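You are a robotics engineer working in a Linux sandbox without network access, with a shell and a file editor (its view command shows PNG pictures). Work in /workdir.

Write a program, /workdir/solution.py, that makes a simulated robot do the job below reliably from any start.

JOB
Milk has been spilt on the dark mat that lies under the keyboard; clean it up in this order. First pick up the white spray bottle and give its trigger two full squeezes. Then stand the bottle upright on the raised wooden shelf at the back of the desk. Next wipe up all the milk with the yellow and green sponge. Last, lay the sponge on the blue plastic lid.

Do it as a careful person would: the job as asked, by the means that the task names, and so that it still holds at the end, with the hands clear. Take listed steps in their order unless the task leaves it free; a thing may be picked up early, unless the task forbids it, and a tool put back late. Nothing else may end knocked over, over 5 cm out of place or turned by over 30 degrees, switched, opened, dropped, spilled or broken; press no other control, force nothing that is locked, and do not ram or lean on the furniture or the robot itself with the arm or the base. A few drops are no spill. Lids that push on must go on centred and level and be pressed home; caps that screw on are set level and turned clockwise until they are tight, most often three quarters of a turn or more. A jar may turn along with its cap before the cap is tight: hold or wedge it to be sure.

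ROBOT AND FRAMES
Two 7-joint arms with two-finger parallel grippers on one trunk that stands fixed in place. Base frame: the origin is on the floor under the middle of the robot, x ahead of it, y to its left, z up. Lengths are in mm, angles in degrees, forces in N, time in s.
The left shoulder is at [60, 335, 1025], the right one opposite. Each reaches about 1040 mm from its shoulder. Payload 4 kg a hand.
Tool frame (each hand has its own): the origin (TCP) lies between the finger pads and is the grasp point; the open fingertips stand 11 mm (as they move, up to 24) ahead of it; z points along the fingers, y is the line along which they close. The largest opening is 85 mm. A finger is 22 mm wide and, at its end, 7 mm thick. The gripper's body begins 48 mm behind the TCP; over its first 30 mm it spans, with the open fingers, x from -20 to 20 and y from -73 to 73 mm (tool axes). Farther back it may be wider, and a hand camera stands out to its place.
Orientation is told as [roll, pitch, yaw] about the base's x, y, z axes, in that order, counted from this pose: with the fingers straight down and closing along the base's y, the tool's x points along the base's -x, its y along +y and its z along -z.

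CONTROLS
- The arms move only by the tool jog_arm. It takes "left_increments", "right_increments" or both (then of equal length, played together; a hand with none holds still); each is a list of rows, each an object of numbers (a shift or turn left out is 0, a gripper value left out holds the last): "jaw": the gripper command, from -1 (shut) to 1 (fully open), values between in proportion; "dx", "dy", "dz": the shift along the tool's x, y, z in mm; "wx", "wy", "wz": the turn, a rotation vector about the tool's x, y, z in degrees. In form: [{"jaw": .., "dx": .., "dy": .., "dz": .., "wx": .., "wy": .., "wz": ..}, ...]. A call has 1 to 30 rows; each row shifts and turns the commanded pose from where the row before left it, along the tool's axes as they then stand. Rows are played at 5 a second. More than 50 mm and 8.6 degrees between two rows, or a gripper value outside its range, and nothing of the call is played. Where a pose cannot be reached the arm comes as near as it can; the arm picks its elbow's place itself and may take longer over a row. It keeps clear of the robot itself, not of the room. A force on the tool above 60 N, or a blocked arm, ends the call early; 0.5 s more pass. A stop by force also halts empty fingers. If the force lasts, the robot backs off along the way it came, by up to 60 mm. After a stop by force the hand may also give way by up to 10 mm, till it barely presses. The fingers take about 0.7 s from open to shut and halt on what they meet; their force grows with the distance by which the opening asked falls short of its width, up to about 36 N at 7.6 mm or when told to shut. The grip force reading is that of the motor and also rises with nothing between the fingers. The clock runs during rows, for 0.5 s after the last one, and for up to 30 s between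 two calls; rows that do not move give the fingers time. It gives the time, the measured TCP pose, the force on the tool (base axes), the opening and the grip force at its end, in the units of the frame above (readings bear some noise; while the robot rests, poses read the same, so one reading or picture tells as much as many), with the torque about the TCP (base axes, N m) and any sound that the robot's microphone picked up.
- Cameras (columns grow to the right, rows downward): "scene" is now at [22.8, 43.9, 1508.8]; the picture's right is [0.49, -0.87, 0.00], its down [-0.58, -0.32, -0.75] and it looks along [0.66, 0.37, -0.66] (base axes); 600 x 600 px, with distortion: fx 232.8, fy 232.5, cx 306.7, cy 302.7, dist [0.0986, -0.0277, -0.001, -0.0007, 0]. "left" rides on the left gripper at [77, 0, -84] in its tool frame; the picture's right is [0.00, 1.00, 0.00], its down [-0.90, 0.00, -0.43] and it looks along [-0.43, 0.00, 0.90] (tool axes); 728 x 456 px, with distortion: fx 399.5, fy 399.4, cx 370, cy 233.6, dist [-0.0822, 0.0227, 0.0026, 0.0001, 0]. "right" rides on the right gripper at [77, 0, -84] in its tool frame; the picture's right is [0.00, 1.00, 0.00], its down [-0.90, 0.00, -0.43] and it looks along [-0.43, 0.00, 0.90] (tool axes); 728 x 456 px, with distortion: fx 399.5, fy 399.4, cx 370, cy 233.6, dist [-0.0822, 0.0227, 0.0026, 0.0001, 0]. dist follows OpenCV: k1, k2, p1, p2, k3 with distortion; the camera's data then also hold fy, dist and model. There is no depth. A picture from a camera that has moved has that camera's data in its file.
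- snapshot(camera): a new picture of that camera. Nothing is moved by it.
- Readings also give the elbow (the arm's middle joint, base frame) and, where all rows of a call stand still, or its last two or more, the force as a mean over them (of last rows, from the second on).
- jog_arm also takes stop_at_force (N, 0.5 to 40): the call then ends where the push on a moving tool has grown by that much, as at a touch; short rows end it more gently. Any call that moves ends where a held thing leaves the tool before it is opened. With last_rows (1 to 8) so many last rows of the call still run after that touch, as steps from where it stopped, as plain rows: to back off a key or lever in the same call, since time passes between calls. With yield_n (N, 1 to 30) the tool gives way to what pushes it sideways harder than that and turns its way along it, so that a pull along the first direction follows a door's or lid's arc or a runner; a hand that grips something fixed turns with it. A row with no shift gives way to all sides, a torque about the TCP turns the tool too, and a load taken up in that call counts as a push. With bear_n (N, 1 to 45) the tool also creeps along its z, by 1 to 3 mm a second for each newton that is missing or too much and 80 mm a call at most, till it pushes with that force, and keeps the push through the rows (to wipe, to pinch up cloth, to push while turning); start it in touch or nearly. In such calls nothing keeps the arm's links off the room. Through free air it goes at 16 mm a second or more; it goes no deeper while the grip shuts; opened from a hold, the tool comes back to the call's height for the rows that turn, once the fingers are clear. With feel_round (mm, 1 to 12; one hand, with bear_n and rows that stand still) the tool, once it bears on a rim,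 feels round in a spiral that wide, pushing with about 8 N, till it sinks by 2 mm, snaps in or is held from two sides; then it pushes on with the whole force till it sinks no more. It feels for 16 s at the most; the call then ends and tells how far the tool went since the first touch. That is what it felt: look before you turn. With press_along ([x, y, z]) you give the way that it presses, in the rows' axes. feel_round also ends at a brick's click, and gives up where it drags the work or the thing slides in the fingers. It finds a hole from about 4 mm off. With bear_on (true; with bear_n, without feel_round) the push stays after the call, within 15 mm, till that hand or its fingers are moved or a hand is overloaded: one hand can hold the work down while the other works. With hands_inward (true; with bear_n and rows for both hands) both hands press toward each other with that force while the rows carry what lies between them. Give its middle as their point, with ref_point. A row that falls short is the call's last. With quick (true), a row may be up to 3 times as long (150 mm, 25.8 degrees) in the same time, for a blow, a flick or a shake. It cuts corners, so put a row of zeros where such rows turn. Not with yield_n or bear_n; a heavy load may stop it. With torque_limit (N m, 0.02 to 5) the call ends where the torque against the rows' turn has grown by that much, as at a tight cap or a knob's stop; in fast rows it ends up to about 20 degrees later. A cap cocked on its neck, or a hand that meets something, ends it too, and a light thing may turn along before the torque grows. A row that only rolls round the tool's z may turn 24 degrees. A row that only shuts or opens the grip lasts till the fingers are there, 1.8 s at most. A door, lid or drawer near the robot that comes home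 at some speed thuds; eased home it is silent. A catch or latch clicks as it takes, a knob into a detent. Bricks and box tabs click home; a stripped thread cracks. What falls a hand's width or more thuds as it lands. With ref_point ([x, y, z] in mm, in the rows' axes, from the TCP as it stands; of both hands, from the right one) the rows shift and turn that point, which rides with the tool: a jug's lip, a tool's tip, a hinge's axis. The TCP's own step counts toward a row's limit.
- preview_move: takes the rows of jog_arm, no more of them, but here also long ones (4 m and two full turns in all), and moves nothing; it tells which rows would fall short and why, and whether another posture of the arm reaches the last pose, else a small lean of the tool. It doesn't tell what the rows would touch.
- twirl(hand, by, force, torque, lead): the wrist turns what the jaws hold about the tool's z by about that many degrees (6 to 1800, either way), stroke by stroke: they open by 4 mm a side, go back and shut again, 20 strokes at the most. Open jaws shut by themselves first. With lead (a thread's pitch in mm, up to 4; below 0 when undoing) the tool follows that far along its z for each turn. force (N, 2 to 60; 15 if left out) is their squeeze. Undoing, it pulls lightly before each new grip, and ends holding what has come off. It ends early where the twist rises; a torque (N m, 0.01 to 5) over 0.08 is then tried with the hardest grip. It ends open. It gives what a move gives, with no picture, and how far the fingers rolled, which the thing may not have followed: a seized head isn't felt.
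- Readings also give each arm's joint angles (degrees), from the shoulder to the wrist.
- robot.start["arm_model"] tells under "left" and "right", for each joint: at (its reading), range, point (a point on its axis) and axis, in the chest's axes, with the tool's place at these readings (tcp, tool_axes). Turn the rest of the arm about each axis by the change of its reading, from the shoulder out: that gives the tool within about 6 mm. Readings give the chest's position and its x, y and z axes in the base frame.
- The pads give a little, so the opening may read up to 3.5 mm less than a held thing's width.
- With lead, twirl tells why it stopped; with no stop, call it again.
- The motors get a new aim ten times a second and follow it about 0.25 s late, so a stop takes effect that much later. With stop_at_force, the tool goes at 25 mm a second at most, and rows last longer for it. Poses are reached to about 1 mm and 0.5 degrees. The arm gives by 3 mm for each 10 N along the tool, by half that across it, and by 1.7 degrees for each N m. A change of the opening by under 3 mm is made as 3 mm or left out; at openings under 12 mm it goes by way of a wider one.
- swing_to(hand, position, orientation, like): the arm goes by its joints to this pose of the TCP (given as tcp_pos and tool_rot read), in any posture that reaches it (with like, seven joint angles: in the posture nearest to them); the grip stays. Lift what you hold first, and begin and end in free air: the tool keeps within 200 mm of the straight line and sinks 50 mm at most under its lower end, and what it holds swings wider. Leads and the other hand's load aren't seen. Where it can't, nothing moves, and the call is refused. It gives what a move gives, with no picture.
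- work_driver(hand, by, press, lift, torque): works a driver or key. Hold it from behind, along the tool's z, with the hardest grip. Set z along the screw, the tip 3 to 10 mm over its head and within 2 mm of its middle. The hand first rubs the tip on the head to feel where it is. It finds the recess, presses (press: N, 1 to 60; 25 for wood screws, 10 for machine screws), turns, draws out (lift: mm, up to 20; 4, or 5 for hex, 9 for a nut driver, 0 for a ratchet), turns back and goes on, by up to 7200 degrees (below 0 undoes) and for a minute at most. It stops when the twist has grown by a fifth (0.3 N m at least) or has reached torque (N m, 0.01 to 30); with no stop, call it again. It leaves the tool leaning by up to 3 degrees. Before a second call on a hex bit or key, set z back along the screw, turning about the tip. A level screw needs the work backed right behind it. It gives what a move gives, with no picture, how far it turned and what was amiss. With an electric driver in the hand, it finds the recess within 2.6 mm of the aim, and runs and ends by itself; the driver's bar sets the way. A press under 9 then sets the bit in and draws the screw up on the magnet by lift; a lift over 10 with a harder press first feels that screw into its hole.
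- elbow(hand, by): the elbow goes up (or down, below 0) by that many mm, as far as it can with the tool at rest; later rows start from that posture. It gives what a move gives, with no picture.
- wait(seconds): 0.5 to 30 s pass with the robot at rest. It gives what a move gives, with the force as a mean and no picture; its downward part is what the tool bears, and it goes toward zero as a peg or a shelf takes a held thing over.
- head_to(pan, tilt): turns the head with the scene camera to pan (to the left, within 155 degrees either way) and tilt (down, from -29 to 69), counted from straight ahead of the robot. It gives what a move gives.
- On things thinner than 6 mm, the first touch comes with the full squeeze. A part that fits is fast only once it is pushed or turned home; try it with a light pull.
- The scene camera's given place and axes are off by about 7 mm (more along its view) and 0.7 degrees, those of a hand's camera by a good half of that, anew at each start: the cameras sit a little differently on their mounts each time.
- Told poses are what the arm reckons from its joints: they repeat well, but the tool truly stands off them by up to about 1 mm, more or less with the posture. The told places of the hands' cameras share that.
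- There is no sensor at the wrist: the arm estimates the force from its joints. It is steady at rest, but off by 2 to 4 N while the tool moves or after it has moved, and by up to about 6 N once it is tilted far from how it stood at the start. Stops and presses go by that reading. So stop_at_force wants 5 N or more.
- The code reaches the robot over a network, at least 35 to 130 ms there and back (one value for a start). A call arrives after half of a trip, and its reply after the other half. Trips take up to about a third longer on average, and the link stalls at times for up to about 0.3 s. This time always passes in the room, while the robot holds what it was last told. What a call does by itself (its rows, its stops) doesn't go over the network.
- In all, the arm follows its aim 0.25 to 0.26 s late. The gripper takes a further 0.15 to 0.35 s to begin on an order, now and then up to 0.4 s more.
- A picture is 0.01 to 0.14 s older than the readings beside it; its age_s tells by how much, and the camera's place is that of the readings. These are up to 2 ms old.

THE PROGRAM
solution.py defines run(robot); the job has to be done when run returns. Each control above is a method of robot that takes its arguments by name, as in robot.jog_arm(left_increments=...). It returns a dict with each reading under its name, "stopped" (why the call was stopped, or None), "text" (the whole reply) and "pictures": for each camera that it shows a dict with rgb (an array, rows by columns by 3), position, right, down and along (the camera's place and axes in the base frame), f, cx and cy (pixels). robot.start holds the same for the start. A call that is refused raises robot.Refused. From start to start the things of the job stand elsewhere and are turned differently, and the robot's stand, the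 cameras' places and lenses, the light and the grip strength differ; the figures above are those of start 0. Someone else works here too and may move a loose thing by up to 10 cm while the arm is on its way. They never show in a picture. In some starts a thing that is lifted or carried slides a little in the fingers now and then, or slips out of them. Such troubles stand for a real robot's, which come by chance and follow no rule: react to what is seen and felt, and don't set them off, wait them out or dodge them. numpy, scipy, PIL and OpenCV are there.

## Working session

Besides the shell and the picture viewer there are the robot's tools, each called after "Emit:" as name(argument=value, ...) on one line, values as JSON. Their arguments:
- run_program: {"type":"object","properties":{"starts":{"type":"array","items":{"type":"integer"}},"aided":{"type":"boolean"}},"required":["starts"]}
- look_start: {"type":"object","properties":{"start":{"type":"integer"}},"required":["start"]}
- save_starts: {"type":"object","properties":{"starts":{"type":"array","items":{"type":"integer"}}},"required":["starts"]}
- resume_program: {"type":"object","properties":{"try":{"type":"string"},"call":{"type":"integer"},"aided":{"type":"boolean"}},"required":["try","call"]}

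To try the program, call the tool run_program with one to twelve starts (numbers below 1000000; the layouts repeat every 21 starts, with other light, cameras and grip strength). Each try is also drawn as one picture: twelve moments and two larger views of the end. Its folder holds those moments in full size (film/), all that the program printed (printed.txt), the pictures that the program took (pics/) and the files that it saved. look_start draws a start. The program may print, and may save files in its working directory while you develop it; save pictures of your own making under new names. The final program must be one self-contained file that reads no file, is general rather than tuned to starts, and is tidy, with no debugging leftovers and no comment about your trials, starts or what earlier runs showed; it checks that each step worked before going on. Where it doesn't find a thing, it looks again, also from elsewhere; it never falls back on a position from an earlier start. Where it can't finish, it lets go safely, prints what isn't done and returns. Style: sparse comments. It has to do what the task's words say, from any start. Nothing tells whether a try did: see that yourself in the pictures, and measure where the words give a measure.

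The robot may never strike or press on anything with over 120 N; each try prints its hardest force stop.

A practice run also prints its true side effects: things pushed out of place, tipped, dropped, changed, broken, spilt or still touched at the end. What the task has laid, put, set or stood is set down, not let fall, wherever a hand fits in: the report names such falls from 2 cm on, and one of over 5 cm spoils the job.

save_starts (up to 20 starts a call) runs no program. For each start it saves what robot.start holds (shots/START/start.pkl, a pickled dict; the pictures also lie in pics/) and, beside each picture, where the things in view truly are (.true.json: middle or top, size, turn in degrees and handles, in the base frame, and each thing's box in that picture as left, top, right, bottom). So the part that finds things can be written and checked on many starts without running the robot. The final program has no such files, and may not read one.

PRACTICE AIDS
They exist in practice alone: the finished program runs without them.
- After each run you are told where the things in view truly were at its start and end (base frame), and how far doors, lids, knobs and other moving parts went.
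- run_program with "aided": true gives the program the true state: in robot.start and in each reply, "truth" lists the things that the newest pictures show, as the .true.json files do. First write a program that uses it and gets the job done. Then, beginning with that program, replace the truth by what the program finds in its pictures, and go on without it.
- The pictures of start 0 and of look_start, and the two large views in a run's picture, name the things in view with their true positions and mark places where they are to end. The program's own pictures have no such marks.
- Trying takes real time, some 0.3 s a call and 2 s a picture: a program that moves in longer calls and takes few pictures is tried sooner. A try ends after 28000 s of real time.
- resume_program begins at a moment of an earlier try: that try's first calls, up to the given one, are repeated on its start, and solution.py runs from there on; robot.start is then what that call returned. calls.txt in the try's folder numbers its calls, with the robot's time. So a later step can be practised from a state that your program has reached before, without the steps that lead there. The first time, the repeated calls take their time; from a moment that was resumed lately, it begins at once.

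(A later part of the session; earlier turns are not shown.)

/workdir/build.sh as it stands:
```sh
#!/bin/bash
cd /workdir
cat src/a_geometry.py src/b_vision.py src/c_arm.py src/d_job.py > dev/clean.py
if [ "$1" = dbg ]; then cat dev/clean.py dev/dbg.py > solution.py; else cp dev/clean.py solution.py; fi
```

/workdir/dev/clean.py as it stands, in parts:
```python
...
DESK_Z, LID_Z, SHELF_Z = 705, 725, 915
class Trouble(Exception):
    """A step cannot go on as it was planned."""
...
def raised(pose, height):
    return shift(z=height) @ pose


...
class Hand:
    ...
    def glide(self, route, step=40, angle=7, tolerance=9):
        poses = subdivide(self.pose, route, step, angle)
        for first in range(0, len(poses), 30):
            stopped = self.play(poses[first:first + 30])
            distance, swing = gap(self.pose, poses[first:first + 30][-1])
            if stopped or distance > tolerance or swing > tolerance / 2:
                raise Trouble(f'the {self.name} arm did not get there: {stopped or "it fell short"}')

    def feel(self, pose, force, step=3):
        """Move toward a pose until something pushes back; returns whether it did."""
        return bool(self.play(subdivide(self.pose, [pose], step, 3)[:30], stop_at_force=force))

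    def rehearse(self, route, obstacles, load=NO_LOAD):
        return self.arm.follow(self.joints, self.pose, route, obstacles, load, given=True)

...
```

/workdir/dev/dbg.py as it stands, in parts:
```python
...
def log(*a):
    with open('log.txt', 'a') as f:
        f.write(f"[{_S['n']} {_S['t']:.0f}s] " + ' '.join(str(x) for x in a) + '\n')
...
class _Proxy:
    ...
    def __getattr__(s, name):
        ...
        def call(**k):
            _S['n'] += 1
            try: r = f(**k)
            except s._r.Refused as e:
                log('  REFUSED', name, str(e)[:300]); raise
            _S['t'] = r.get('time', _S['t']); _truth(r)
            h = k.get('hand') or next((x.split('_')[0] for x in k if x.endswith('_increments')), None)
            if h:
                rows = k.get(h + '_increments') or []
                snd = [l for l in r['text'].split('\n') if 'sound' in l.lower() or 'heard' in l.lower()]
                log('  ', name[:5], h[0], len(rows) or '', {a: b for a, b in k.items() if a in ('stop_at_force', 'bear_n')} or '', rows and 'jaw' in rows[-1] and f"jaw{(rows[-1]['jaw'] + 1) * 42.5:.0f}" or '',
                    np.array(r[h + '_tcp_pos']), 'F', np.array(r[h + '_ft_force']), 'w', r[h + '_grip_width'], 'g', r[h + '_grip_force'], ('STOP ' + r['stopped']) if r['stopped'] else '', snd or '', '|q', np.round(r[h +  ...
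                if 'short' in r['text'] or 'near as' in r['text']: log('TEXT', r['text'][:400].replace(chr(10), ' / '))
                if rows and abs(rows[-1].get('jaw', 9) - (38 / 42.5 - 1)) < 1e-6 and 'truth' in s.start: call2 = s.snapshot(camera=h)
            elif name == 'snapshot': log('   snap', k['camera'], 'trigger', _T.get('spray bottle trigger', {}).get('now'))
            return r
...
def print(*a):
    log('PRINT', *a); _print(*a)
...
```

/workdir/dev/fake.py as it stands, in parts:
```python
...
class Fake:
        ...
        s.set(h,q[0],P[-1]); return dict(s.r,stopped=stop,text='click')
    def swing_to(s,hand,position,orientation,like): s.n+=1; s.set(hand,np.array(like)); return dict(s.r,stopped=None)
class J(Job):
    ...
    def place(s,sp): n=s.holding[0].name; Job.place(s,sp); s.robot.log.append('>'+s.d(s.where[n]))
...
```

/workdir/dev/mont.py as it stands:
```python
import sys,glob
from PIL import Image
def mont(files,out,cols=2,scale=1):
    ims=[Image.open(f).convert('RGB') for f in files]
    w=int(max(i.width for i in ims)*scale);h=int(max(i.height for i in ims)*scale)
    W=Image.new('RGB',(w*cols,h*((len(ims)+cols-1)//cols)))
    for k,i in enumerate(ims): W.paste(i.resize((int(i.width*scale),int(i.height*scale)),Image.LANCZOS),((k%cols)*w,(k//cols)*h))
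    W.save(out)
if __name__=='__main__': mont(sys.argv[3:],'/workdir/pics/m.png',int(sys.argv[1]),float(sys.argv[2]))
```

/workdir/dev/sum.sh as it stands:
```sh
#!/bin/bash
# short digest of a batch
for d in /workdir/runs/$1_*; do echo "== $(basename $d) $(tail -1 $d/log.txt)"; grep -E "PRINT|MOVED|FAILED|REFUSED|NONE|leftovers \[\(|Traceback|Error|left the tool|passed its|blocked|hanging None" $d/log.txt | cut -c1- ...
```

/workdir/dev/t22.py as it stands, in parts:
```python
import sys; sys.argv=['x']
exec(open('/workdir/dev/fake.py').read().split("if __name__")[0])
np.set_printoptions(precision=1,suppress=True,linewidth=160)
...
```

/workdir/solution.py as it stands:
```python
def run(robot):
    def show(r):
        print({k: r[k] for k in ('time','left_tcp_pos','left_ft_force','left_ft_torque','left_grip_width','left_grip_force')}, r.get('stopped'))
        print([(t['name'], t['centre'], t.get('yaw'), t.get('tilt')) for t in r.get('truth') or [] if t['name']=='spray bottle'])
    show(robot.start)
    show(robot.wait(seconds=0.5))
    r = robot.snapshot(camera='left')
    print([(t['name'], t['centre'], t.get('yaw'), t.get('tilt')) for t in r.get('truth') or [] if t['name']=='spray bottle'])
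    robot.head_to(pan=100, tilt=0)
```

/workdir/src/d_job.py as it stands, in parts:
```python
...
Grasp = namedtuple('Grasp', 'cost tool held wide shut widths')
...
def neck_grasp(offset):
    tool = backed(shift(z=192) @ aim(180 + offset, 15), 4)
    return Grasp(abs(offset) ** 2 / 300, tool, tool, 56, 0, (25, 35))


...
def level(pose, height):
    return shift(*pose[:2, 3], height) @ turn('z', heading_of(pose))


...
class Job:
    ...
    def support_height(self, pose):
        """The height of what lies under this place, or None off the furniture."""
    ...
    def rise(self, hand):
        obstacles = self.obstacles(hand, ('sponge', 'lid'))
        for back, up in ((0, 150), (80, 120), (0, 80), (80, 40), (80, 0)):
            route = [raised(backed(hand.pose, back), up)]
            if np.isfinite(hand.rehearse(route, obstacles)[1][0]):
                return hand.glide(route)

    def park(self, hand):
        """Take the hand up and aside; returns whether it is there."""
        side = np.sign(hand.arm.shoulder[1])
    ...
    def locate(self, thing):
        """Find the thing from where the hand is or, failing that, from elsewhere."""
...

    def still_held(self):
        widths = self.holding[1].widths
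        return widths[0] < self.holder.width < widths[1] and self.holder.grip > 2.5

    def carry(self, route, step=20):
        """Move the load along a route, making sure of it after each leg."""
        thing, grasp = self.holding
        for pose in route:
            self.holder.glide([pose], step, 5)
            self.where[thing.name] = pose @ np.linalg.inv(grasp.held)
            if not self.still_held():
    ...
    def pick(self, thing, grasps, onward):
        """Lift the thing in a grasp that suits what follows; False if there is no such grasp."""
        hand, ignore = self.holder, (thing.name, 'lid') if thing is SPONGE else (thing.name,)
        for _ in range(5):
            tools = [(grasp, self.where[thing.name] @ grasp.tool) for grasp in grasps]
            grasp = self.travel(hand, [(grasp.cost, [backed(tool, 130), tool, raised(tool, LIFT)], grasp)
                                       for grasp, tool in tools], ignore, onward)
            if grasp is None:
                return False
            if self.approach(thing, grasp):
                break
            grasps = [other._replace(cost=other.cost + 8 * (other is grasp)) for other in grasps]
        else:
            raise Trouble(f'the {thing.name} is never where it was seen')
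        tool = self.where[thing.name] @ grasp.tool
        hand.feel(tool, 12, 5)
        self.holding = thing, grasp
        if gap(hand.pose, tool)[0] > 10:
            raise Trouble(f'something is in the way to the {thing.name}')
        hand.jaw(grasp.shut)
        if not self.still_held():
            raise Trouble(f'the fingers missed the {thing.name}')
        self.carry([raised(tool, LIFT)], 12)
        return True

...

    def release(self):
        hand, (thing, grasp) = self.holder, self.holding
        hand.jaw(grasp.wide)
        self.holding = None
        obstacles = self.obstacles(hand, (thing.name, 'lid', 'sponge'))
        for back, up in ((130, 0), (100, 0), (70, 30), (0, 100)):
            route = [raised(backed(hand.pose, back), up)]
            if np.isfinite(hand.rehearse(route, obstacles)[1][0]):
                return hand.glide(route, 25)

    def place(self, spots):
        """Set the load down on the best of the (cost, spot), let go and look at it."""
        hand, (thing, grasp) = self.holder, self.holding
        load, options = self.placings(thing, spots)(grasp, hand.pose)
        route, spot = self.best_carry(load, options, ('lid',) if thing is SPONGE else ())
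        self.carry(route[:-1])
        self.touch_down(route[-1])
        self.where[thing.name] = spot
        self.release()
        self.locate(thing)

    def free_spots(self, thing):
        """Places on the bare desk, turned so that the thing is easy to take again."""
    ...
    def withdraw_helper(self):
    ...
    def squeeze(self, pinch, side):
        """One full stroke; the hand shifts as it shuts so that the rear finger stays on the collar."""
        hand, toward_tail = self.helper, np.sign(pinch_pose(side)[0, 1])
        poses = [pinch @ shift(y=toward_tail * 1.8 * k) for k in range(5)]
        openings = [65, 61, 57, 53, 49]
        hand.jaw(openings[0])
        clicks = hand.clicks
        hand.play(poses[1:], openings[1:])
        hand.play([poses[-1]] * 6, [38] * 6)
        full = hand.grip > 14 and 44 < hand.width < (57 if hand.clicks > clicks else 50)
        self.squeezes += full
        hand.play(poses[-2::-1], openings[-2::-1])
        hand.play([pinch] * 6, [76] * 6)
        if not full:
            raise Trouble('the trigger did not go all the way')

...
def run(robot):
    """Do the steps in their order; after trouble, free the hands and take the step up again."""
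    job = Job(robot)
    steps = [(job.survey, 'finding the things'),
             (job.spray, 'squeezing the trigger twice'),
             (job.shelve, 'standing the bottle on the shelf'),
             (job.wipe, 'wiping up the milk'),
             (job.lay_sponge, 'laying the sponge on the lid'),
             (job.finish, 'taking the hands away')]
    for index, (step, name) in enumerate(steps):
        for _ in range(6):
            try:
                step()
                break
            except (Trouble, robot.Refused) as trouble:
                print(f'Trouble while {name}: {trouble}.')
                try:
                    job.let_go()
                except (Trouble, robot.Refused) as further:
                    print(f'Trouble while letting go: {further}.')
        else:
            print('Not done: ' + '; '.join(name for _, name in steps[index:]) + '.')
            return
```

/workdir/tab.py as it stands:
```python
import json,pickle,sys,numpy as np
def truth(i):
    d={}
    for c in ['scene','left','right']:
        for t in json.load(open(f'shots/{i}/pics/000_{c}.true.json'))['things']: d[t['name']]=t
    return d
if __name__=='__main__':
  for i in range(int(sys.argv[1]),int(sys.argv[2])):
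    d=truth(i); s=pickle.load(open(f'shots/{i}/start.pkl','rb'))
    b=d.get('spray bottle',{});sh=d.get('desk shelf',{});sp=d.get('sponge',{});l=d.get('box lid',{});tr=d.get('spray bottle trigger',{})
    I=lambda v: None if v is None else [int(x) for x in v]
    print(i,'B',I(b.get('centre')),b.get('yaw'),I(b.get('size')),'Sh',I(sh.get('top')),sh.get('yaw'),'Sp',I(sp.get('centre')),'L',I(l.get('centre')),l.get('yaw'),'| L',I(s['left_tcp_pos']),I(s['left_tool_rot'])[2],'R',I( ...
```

```bash
cd /workdir; python3 - <<'E'
from dev.ed import *
sub(D,'''    def still_held(self):
        widths = self.holding[1].widths
        return widths[0] < self.holder.width < widths[1] and self.holder.grip > 2.5
''','''    def still_held(self):
        """Whether anything is between the fingers; their force dips for a moment when a load slides."""
        hand, grasp = self.holder, self.holding[1]
        for looks_left in (2, 1, 0):
            if hand.width > grasp.shut + 10 or (hand.width > 10 and hand.grip > 2.5):
                return True
            if looks_left:
                self.readings.update(self.robot.wait(seconds=0.7))
        return False
''')
sub(D,'''        self.holding = thing, grasp
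        if gap(hand.pose, tool)[0] > 10:
            raise Trouble(f'something is in the way to the {thing.name}')
        hand.jaw(grasp.shut)
        if not self.still_held():
            raise Trouble(f'the fingers missed the {thing.name}')
''','''        self.holding = thing, grasp
        arrived = gap(hand.pose, tool)[0] < 10
        if arrived:
            hand.jaw(grasp.shut)
        if not (arrived and self.still_held() and grasp.widths[0] < hand.width < grasp.widths[1]):
            self.release()
            raise Trouble(f'the fingers missed the {thing.name}')
''')
sub(D,'''    def release(self):
        hand, (thing, grasp) = self.holder, self.holding
''','''    def release(self):
        """Open the fingers, draw back and see where the thing is."""
        hand, (thing, grasp) = self.holder, self.holding
''')
sub(D,'''            if np.isfinite(hand.rehearse(route, obstacles)[1][0]):
                return hand.glide(route, 25)
''','''            if np.isfinite(hand.rehearse(route, obstacles)[1][0]):
                hand.glide(route, 25)
                break
        self.locate(thing)
''')
sub(D,'''        self.where[thing.name] = spot
        self.release()
        self.locate(thing)
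''','''        self.where[thing.name] = spot
        self.release()
''')
sub(D,'''                self.release()
                self.locate(thing)
''','''                self.release()
''')
sub(D,'''    return Grasp(abs(offset) ** 2 / 300, tool, tool, 56, 0, (25, 35))''','''    return Grasp(abs(offset) ** 2 / 300, tool, tool, 80 if abs(offset) <= 40 else 56, 0, (25, 35))''')
sub(D,"full = hand.grip > 14 and 44 < hand.width < (57 if hand.clicks > clicks else 50)","full = 44 < hand.width < 57 and (hand.clicks > clicks or (hand.width < 50 and hand.grip > 14))")
E
sed -n '/def let_go/,/the bottle$/p' src/d_job.py; grep -h -B1 -A1 "missed" runs/012_start29/log.txt | cut -c1-140; grep -h -E "jaw36" runs/01[367]*/log.txt | sed 's/.* w /w /; s/|q.*//' | awk '{print $2,$4}' | sort -k2 -n | awk 'NR<=8||NR%6==0' | tr '\n' ';'
```

```text
    def let_go(self):
        """Free both hands without dropping anything."""
        if self.pinching:
            self.withdraw_helper()
        if self.holding:
            thing, grasp = self.holding
            if self.still_held():
                try:
                    return self.place(self.free_spots(thing))
                except Trouble:
                    for _ in range(8):
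                        if not (self.holding and self.still_held()):
                            break
                        if self.holder.feel(raised(self.holder.pose, -40), 7, 2):
                            break
            if self.holding:
                pose = self.holder.pose @ np.linalg.inv(grasp.held)
                self.where[thing.name] = level(pose, self.support_height(pose) or DESK_Z)
                self.release()

    # ------------------------------------------------------------ the bottle
[87 167s]    jog_a l 6  jaw36 [628.9  81.6 739.9] F [-2.9 -1.   3.9] w 36.3 g 9.4  
[87 167s] PRINT Trouble while wiping up the milk: the fingers missed the sponge.
[87 167s] let_go
--
[104 193s]    jog_a l 6  jaw36 [630.6  83.2 740.4] F [-2.2 -1.6  4.9] w 35.9 g 8.8  
[104 193s] PRINT Trouble while wiping up the milk: the fingers missed the sponge.
[104 193s] let_go
36.3 0.1;36.4 0.1;38.4 7.3;38.3 7.8;38.8 8.0;37.5 8.1;37.6 8.1;38.8 8.1;38.0 8.2;38.4 8.6;38.0 8.8;38.5 8.9;37.6 9.2;38.0 9.5;
```

```bash
cd /workdir; python3 - <<'E'
from dev.ed import *
s=open(D).read()
a=s.index("    def let_go(self):"); b=s.index("    # ------------------------------------------------------------ the bottle")
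s=s[:a]+'''    def lower(self):
        """Take the load straight down; returns whether it has come to rest or left the hand."""
        hand, last = self.holder, np.inf
        for _ in range(12):
            touched = hand.feel(raised(hand.pose, -40), 7, 2)
            if not self.still_held() or (touched and abs(hand.pose[2, 3] - last) < 2):
                return True
            last = hand.pose[2, 3]
        return False

    def let_go(self):
        """Free both hands without dropping anything."""
        if self.pinching:
            self.withdraw_helper()
        if self.holding and self.still_held():
            try:
                self.place(self.free_spots(self.holding[0]))
            except Trouble:
                if not (self.holding and self.lower()):
                    raise
        if self.holding:
            thing, grasp = self.holding
            pose = self.holder.pose @ np.linalg.inv(grasp.held)
            self.where[thing.name] = level(pose, self.support_height(pose) or DESK_Z)
            self.release()

'''+s[b:]
a=s.index("    for index, (step, name) in enumerate(steps):")
s=s[:a]+'''    for index, (step, name) in enumerate(steps):
        for attempt in range(8):
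            try:
                if attempt:
                    job.let_go()
                step()
                break
            except (Trouble, robot.Refused) as trouble:
                print(f'Trouble while {name}: {trouble}.')
        else:
            with contextlib.suppress(Trouble, robot.Refused):
                job.let_go()
            print('Not done: ' + '; '.join(name for _, name in steps[index:]) + '.')
            return
'''
open(D,'w').write(s)
sub('dev/dbg.py',"            elif name == 'snapshot':","            elif name == 'wait' and k['seconds'] > 0.6: log('PRINT recheck', [(r[h + '_grip_width'], r[h + '_grip_force']) for h in ('left', 'right')])\n            elif name == 'snapshot':")
sub('dev/fake.py',"    def swing_to(","    def wait(s,seconds): return dict(s.r)\n    def swing_to(")
E
./build.sh dbg; python3 dev/fake.py "[(i,0) for i in (0,3,5,13)]" | cut -c1-150
```

```text
(0, 0) 4s n80 b(0,60) ST[-50,-240,65 miss -20] >-80,-260,40 bN(-160,15) >360,-110,100 s(0,55) rub-134,-537,-79 >0,-35,20
(3, 0) 4s n89 b(0,50) ST[-50,-20,87 miss 0] >10,-215,20 bN(-140,15) >410,-110,80 s(180,55) rub-145,-517,-69 >0,-35,20
(5, 0) 5s n82 b(180,75) ST[10,-90,79 miss 0] >10,-260,100 bN(180,15) >385,-110,140 s(0,45) rub-127,-458,-119 >-70,-0,-60
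(13, 0) 5s n103 nopick bN(-120,15) >145,-305,80 b(180,60) ST[-50,-290,84 miss 0] >-80,-305,80 bN(160,15) >410,-110,140 s(180,70) rub-145,-519,-68 >-0,
```

Emit:
run_program(starts=[2019,2020,2013,31,215,229], aided=true)

```text
start 2019: the program ran to its end; ended at 318 s after 159 calls; force stops 0; side effects: none; picture: runs/020_start2019/film.png
truly, at the start (base frame, mm): spray bottle middle [839.0, 370.0, 840.0], turned 44.0 degrees; spray bottle trigger middle [812.0, 345.0, 930.0], turned to -0.0 degrees (shut 0.0, open 20.0); desk shelf top [884.0, 616.0, 915.0], turned -45.0 degrees; sponge middle [618.0, 115.0, 721.0]; box lid middle [509.0, 410.0, 717.0], turned 45.0 degrees
truly, at the end (base frame, mm): sponge middle [527.0, 385.0, 741.0]; box lid middle [509.0, 410.0, 717.0], turned 45.0 degrees
truly, parts that move: spray bottle trigger turns from 0 (shut) to 20 (open) degrees: -0 at the start, -0 to 20 on the way, -0 at the end; loudspeaker volume knob turns from 0 (shut) to 270 (open) degrees: 0 at the start, 0 to 0 on the way, 0 at the end; control key slides from 0 (shut) to 4 (open) mm: -0 at the start, -0 to -0 on the way, -0 at the end; function key slides from 0 (shut) to 4 (open) mm: -0 at the start, -0 to -0 on the way, -0 at the end; alt key slides from 0 (shut) to 4 (open) mm: -0 at the start, -0 to -0 on the way, -0 at the end; shift key slides from 0 (shut) to 4 (open) mm: -0 at the start, -0 to -0 on the way, -0 at the end; letter z key slides from 0 (shut) to 4 (open) mm: -0 at the start, -0 to -0 on the way, -0 at the end; caps lock key slides from 0 (shut) to 4 (open) mm: -0 at the start, -0 to -0 on the way, -0 at the end
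Trouble while squeezing the trigger twice: the bottle has slid in the fingers.

start 2020: the program ran to its end; ended at 251 s after 131 calls; force stops 0; side effects: none; picture: runs/020_start2020/film.png
truly, at the start (base frame, mm): spray bottle middle [579.0, 220.0, 840.0], turned 132.0 degrees; spray bottle trigger middle [603.0, 193.0, 930.0], turned to -0.0 degrees (shut 0.0, open 20.0); desk shelf top [848.0, 651.0, 915.0], turned -45.0 degrees; sponge middle [749.0, 262.0, 721.0]; box lid middle [474.0, 446.0, 717.0], turned 45.0 degrees
truly, at the end (base frame, mm): sponge middle [499.0, 419.0, 741.0]; box lid middle [474.0, 446.0, 717.0], turned 45.0 degrees
truly, parts that move: spray bottle trigger turns from 0 (shut) to 20 (open) degrees: -0 at the start, -0 to 20 on the way, -0 at the end; space key slides from 0 (shut) to 4 (open) mm: -0 at the start, -0 to -0 on the way, -0 at the end; alt key slides from 0 (shut) to 4 (open) mm: -0 at the start, -0 to -0 on the way, -0 at the end; function key slides from 0 (shut) to 4 (open) mm: -0 at the start, -0 to -0 on the way, -0 at the end; letter b key slides from 0 (shut) to 4 (open) mm: -0 at the start, -0 to -0 on the way, -0 at the end; letter v key slides from 0 (shut) to 4 (open) mm: -0 at the start, -0 to -0 on the way, -0 at the end; second alt key slides from 0 (shut) to 4 (open) mm: -0 at the start, -0 to -0 on the way, -0 at the end; letter n key slides from 0 (shut) to 4 (open) mm: -0 at the start, -0 to -0 on the way, -0 at the end

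start 2013: the program ran to its end; ended at 244 s after 122 calls; force stops 0; side effects: none; picture: runs/020_start2013/film.png
truly, at the start (base frame, mm): spray bottle middle [752.0, 343.0, 840.0], turned -27.0 degrees; spray bottle trigger middle [719.0, 360.0, 930.0], turned to -0.0 degrees (shut 0.0, open 20.0); sponge middle [588.0, 178.0, 721.0]; box lid middle [509.0, 481.0, 717.0], turned 45.0 degrees
truly, at the end (base frame, mm): sponge middle [523.0, 446.0, 741.0]; box lid middle [509.0, 481.0, 717.0], turned 45.0 degrees
truly, parts that move: spray bottle trigger turns from 0 (shut) to 20 (open) degrees: -0 at the start, -0 to 20 on the way, -0 at the end; loudspeaker volume knob turns from 0 (shut) to 270 (open) degrees: 0 at the start, 0 to 0 on the way, 0 at the end; function key slides from 0 (shut) to 4 (open) mm: -0 at the start, -0 to -0 on the way, -0 at the end; alt key slides from 0 (shut) to 4 (open) mm: -0 at the start, -0 to -0 on the way, -0 at the end; letter x key slides from 0 (shut) to 4 (open) mm: -0 at the start, -0 to -0 on the way, -0 at the end; letter c key slides from 0 (shut) to 4 (open) mm: -0 at the start, -0 to -0 on the way, -0 at the end; escape key slides from 0 (shut) to 4 (open) mm: -0 at the start, -0 to -0 on the way, -0 at the end; space key slides from 0 (shut) to 4 (open) mm: -0 at the start, -0 to -0 on the way, -0 at the end

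start 31: the program ran to its end; ended at 223 s after 116 calls; force stops 0; side effects: none; picture: runs/020_start31/film.png
truly, at the start (base frame, mm): spray bottle middle [769.0, 514.0, 840.0], turned -166.0 degrees; spray bottle trigger middle [804.0, 523.0, 930.0], turned to -0.0 degrees (shut 0.0, open 20.0); desk shelf top [813.0, 828.0, 915.0], turned -45.0 degrees; sponge middle [706.0, 372.0, 721.0]; box lid middle [438.0, 622.0, 717.0], turned 45.0 degrees
truly, at the end (base frame, mm): sponge middle [499.0, 596.0, 741.0]; box lid middle [438.0, 622.0, 717.0], turned 45.0 degrees
truly, parts that move: spray bottle trigger turns from 0 (shut) to 20 (open) degrees: -0 at the start, -0 to 20 on the way, -0 at the end; loudspeaker volume knob turns from 0 (shut) to 270 (open) degrees: 0 at the start, 0 to 0 on the way, 0 at the end; control key slides from 0 (shut) to 4 (open) mm: -0 at the start, -0 to -0 on the way, -0 at the end; shift key slides from 0 (shut) to 4 (open) mm: -0 at the start, -0 to -0 on the way, -0 at the end; function key slides from 0 (shut) to 4 (open) mm: -0 at the start, -0 to -0 on the way, -0 at the end; caps lock key slides from 0 (shut) to 4 (open) mm: -0 at the start, -0 to -0 on the way, -0 at the end; tab key slides from 0 (shut) to 4 (open) mm: -0 at the start, -0 to -0 on the way, -0 at the end; letter z key slides from 0 (shut) to 4 (open) mm: -0 at the start, -0 to -0 on the way, -0 at the end

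start 215: the program ran to its end; ended at 230 s after 124 calls; force stops 0; side effects: none; picture: runs/020_start215/film.png
truly, at the start (base frame, mm): spray bottle middle [358.0, -789.0, 840.0], turned 99.0 degrees; desk shelf top [686.0, -884.0, 915.0], turned -135.0 degrees; sponge middle [226.0, -561.0, 721.0]; box lid middle [481.0, -509.0, 717.0], turned -45.0 degrees
truly, at the end (base frame, mm): spray bottle middle [697.0, -883.0, 1050.0], turned 115.0 degrees; spray bottle trigger middle [713.0, -916.0, 1140.0], turned to -0.0 degrees (shut 0.0, open 20.0); sponge middle [402.0, -538.0, 742.0]; box lid middle [481.0, -509.0, 717.0], turned -45.0 degrees
truly, parts that move: spray bottle trigger turns from 0 (shut) to 20 (open) degrees: -0 at the start, -0 to 20 on the way, -0 at the end; loudspeaker volume knob turns from 0 (shut) to 270 (open) degrees: 0 at the start, 0 to 0 on the way, 0 at the end; control key slides from 0 (shut) to 4 (open) mm: -0 at the start, -0 to -0 on the way, -0 at the end; shift key slides from 0 (shut) to 4 (open) mm: -0 at the start, -0 to -0 on the way, -0 at the end; function key slides from 0 (shut) to 4 (open) mm: -0 at the start, -0 to -0 on the way, -0 at the end; letter z key slides from 0 (shut) to 4 (open) mm: -0 at the start, -0 to -0 on the way, -0 at the end; alt key slides from 0 (shut) to 4 (open) mm: -0 at the start, -0 to -0 on the way, -0 at the end; letter s key slides from 0 (shut) to 4 (open) mm: -0 at the start, -0 to -0 on the way, -0 at the end

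start 229: the program ran to its end; ended at 225 s after 124 calls; force stops 0; side effects: none; picture: runs/020_start229/film.png
truly, at the start (base frame, mm): spray bottle middle [530.0, 227.0, 840.0], turned 156.0 degrees; spray bottle trigger middle [563.0, 212.0, 930.0], turned to -0.0 degrees (shut 0.0, open 20.0); desk shelf top [849.0, 721.0, 915.0], turned -45.0 degrees; sponge middle [752.0, 331.0, 721.0]; box lid middle [474.0, 516.0, 717.0], turned 45.0 degrees
truly, at the end (base frame, mm): sponge middle [548.0, 488.0, 742.0]; box lid middle [474.0, 516.0, 717.0], turned 45.0 degrees
truly, parts that move: spray bottle trigger turns from 0 (shut) to 20 (open) degrees: -0 at the start, -0 to 20 on the way, -0 at the end; control key slides from 0 (shut) to 4 (open) mm: -0 at the start, -0 to -0 on the way, -0 at the end; function key slides from 0 (shut) to 4 (open) mm: -0 at the start, -0 to -0 on the way, -0 at the end; alt key slides from 0 (shut) to 4 (open) mm: -0 at the start, -0 to -0 on the way, -0 at the end; shift key slides from 0 (shut) to 4 (open) mm: -0 at the start, -0 to -0 on the way, -0 at the end; letter z key slides from 0 (shut) to 4 (open) mm: -0 at the start, -0 to -0 on the way, -0 at the end; caps lock key slides from 0 (shut) to 4 (open) mm: -0 at the start, -0 to -0 on the way, -0 at the end; letter a key slides from 0 (shut) to 4 (open) mm: -0 at the start, -0 to -0 on the way, -0 at the end
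```

```bash
cd /workdir; dev/sum.sh 020 | grep -v "^=="; P=runs/018_start2020; sed -n 78,118p $P/calls.txt | sed 's/ s / /; s/_arm//' | tr '\n' ';'; F=$(ls $P/pics/*left.png | sed -n 10,17p); echo; echo $F | sed 's/runs[^ ]*pics.//g'; python3 dev/mont.py 4 0.45 $F
```

```text
[0 0s] spot bottle NONE 
[31 68s] PRINT Trouble while squeezing the trigger twice: the bottle has slid in the fingers.
[0 0s] spot bottle NONE 
78 149.3 wait;79 149.4 snapshot;80 152.6 jog;81 153.7 wait;82 153.8 snapshot;83 156.7 jog;84 158.9 jog;85 159.9 wait;86 160.0 snapshot;87 161.7 jog;88 162.8 wait;89 162.9 snapshot;90 164.2 jog;91 166.5 jog;92 169.6 jog;93 171.9 jog;94 173.7 jog;95 174.8 wait;96 174.9 snapshot;97 177.2 jog;98 178.3 wait;99 178.4 snapshot;100 182.2 jog;101 184.8 jog;102 185.9 wait;103 186.1 snapshot;104 187.7 jog;105 188.8 wait;106 188.9 snapshot;107 190.0 jog;108 192.0 jog;109 194.6 jog;110 196.0 jog;111 198.5 jog;112 199.6 wait;113 199.7 snapshot;114 200.8 jog;115 202.6 jog;116 206.3 jog;117 212.9 jog;118 219.5 jog;
111_left.png 114_left.png 122_left.png 125_left.png 130_left.png 133_left.png 141_left.png 157_left.png
```

View /workdir/pics/m.png

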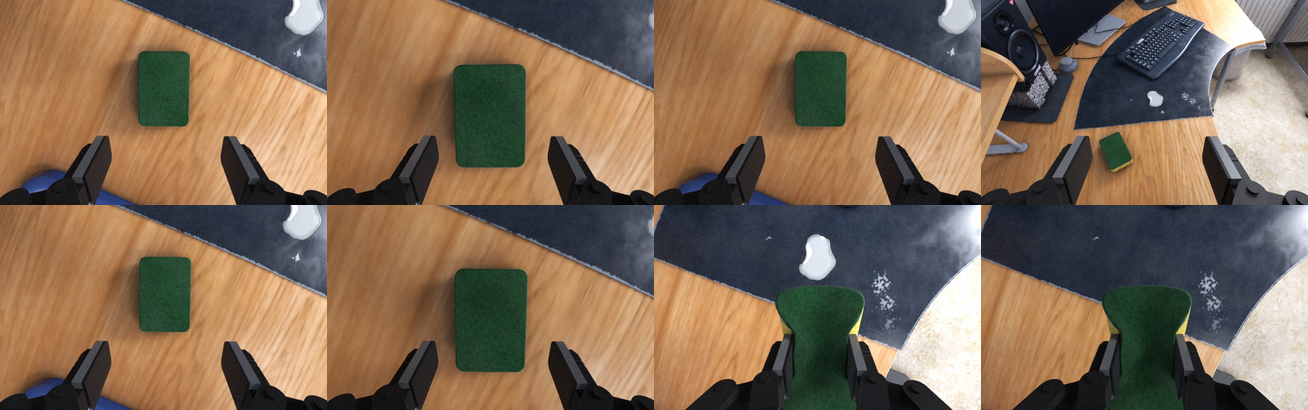

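```bash
cd /workdir; ls; wc -l src/*.py; awk 'length>108' src/*.py; cat build.sh; ls runs | tail -30
```

```text
build.sh
dev
pics
runs
shots
solution.py
src
start0
tab.py
  101 src/a_geometry.py
  335 src/b_vision.py
  293 src/c_arm.py
  680 src/d_job.py
 1409 total
#!/bin/bash
cd /workdir
cat src/a_geometry.py src/b_vision.py src/c_arm.py src/d_job.py > dev/clean.py
if [ "$1" = dbg ]; then cat dev/clean.py dev/dbg.py > solution.py; else cp dev/clean.py solution.py; fi
016_start1011
017_start21
017_start22
017_start23
017_start24
017_start25
017_start26
017_start28
017_start30
017_start31
017_start32
018_start2012
018_start2013
018_start2014
018_start2015
018_start2016
018_start2017
018_start2018
018_start2019
018_start2020
018_start2021
018_start2022
018_start2023
019_start2019
020_start2013
020_start2019
020_start2020
020_start215
020_start229
020_start31
```

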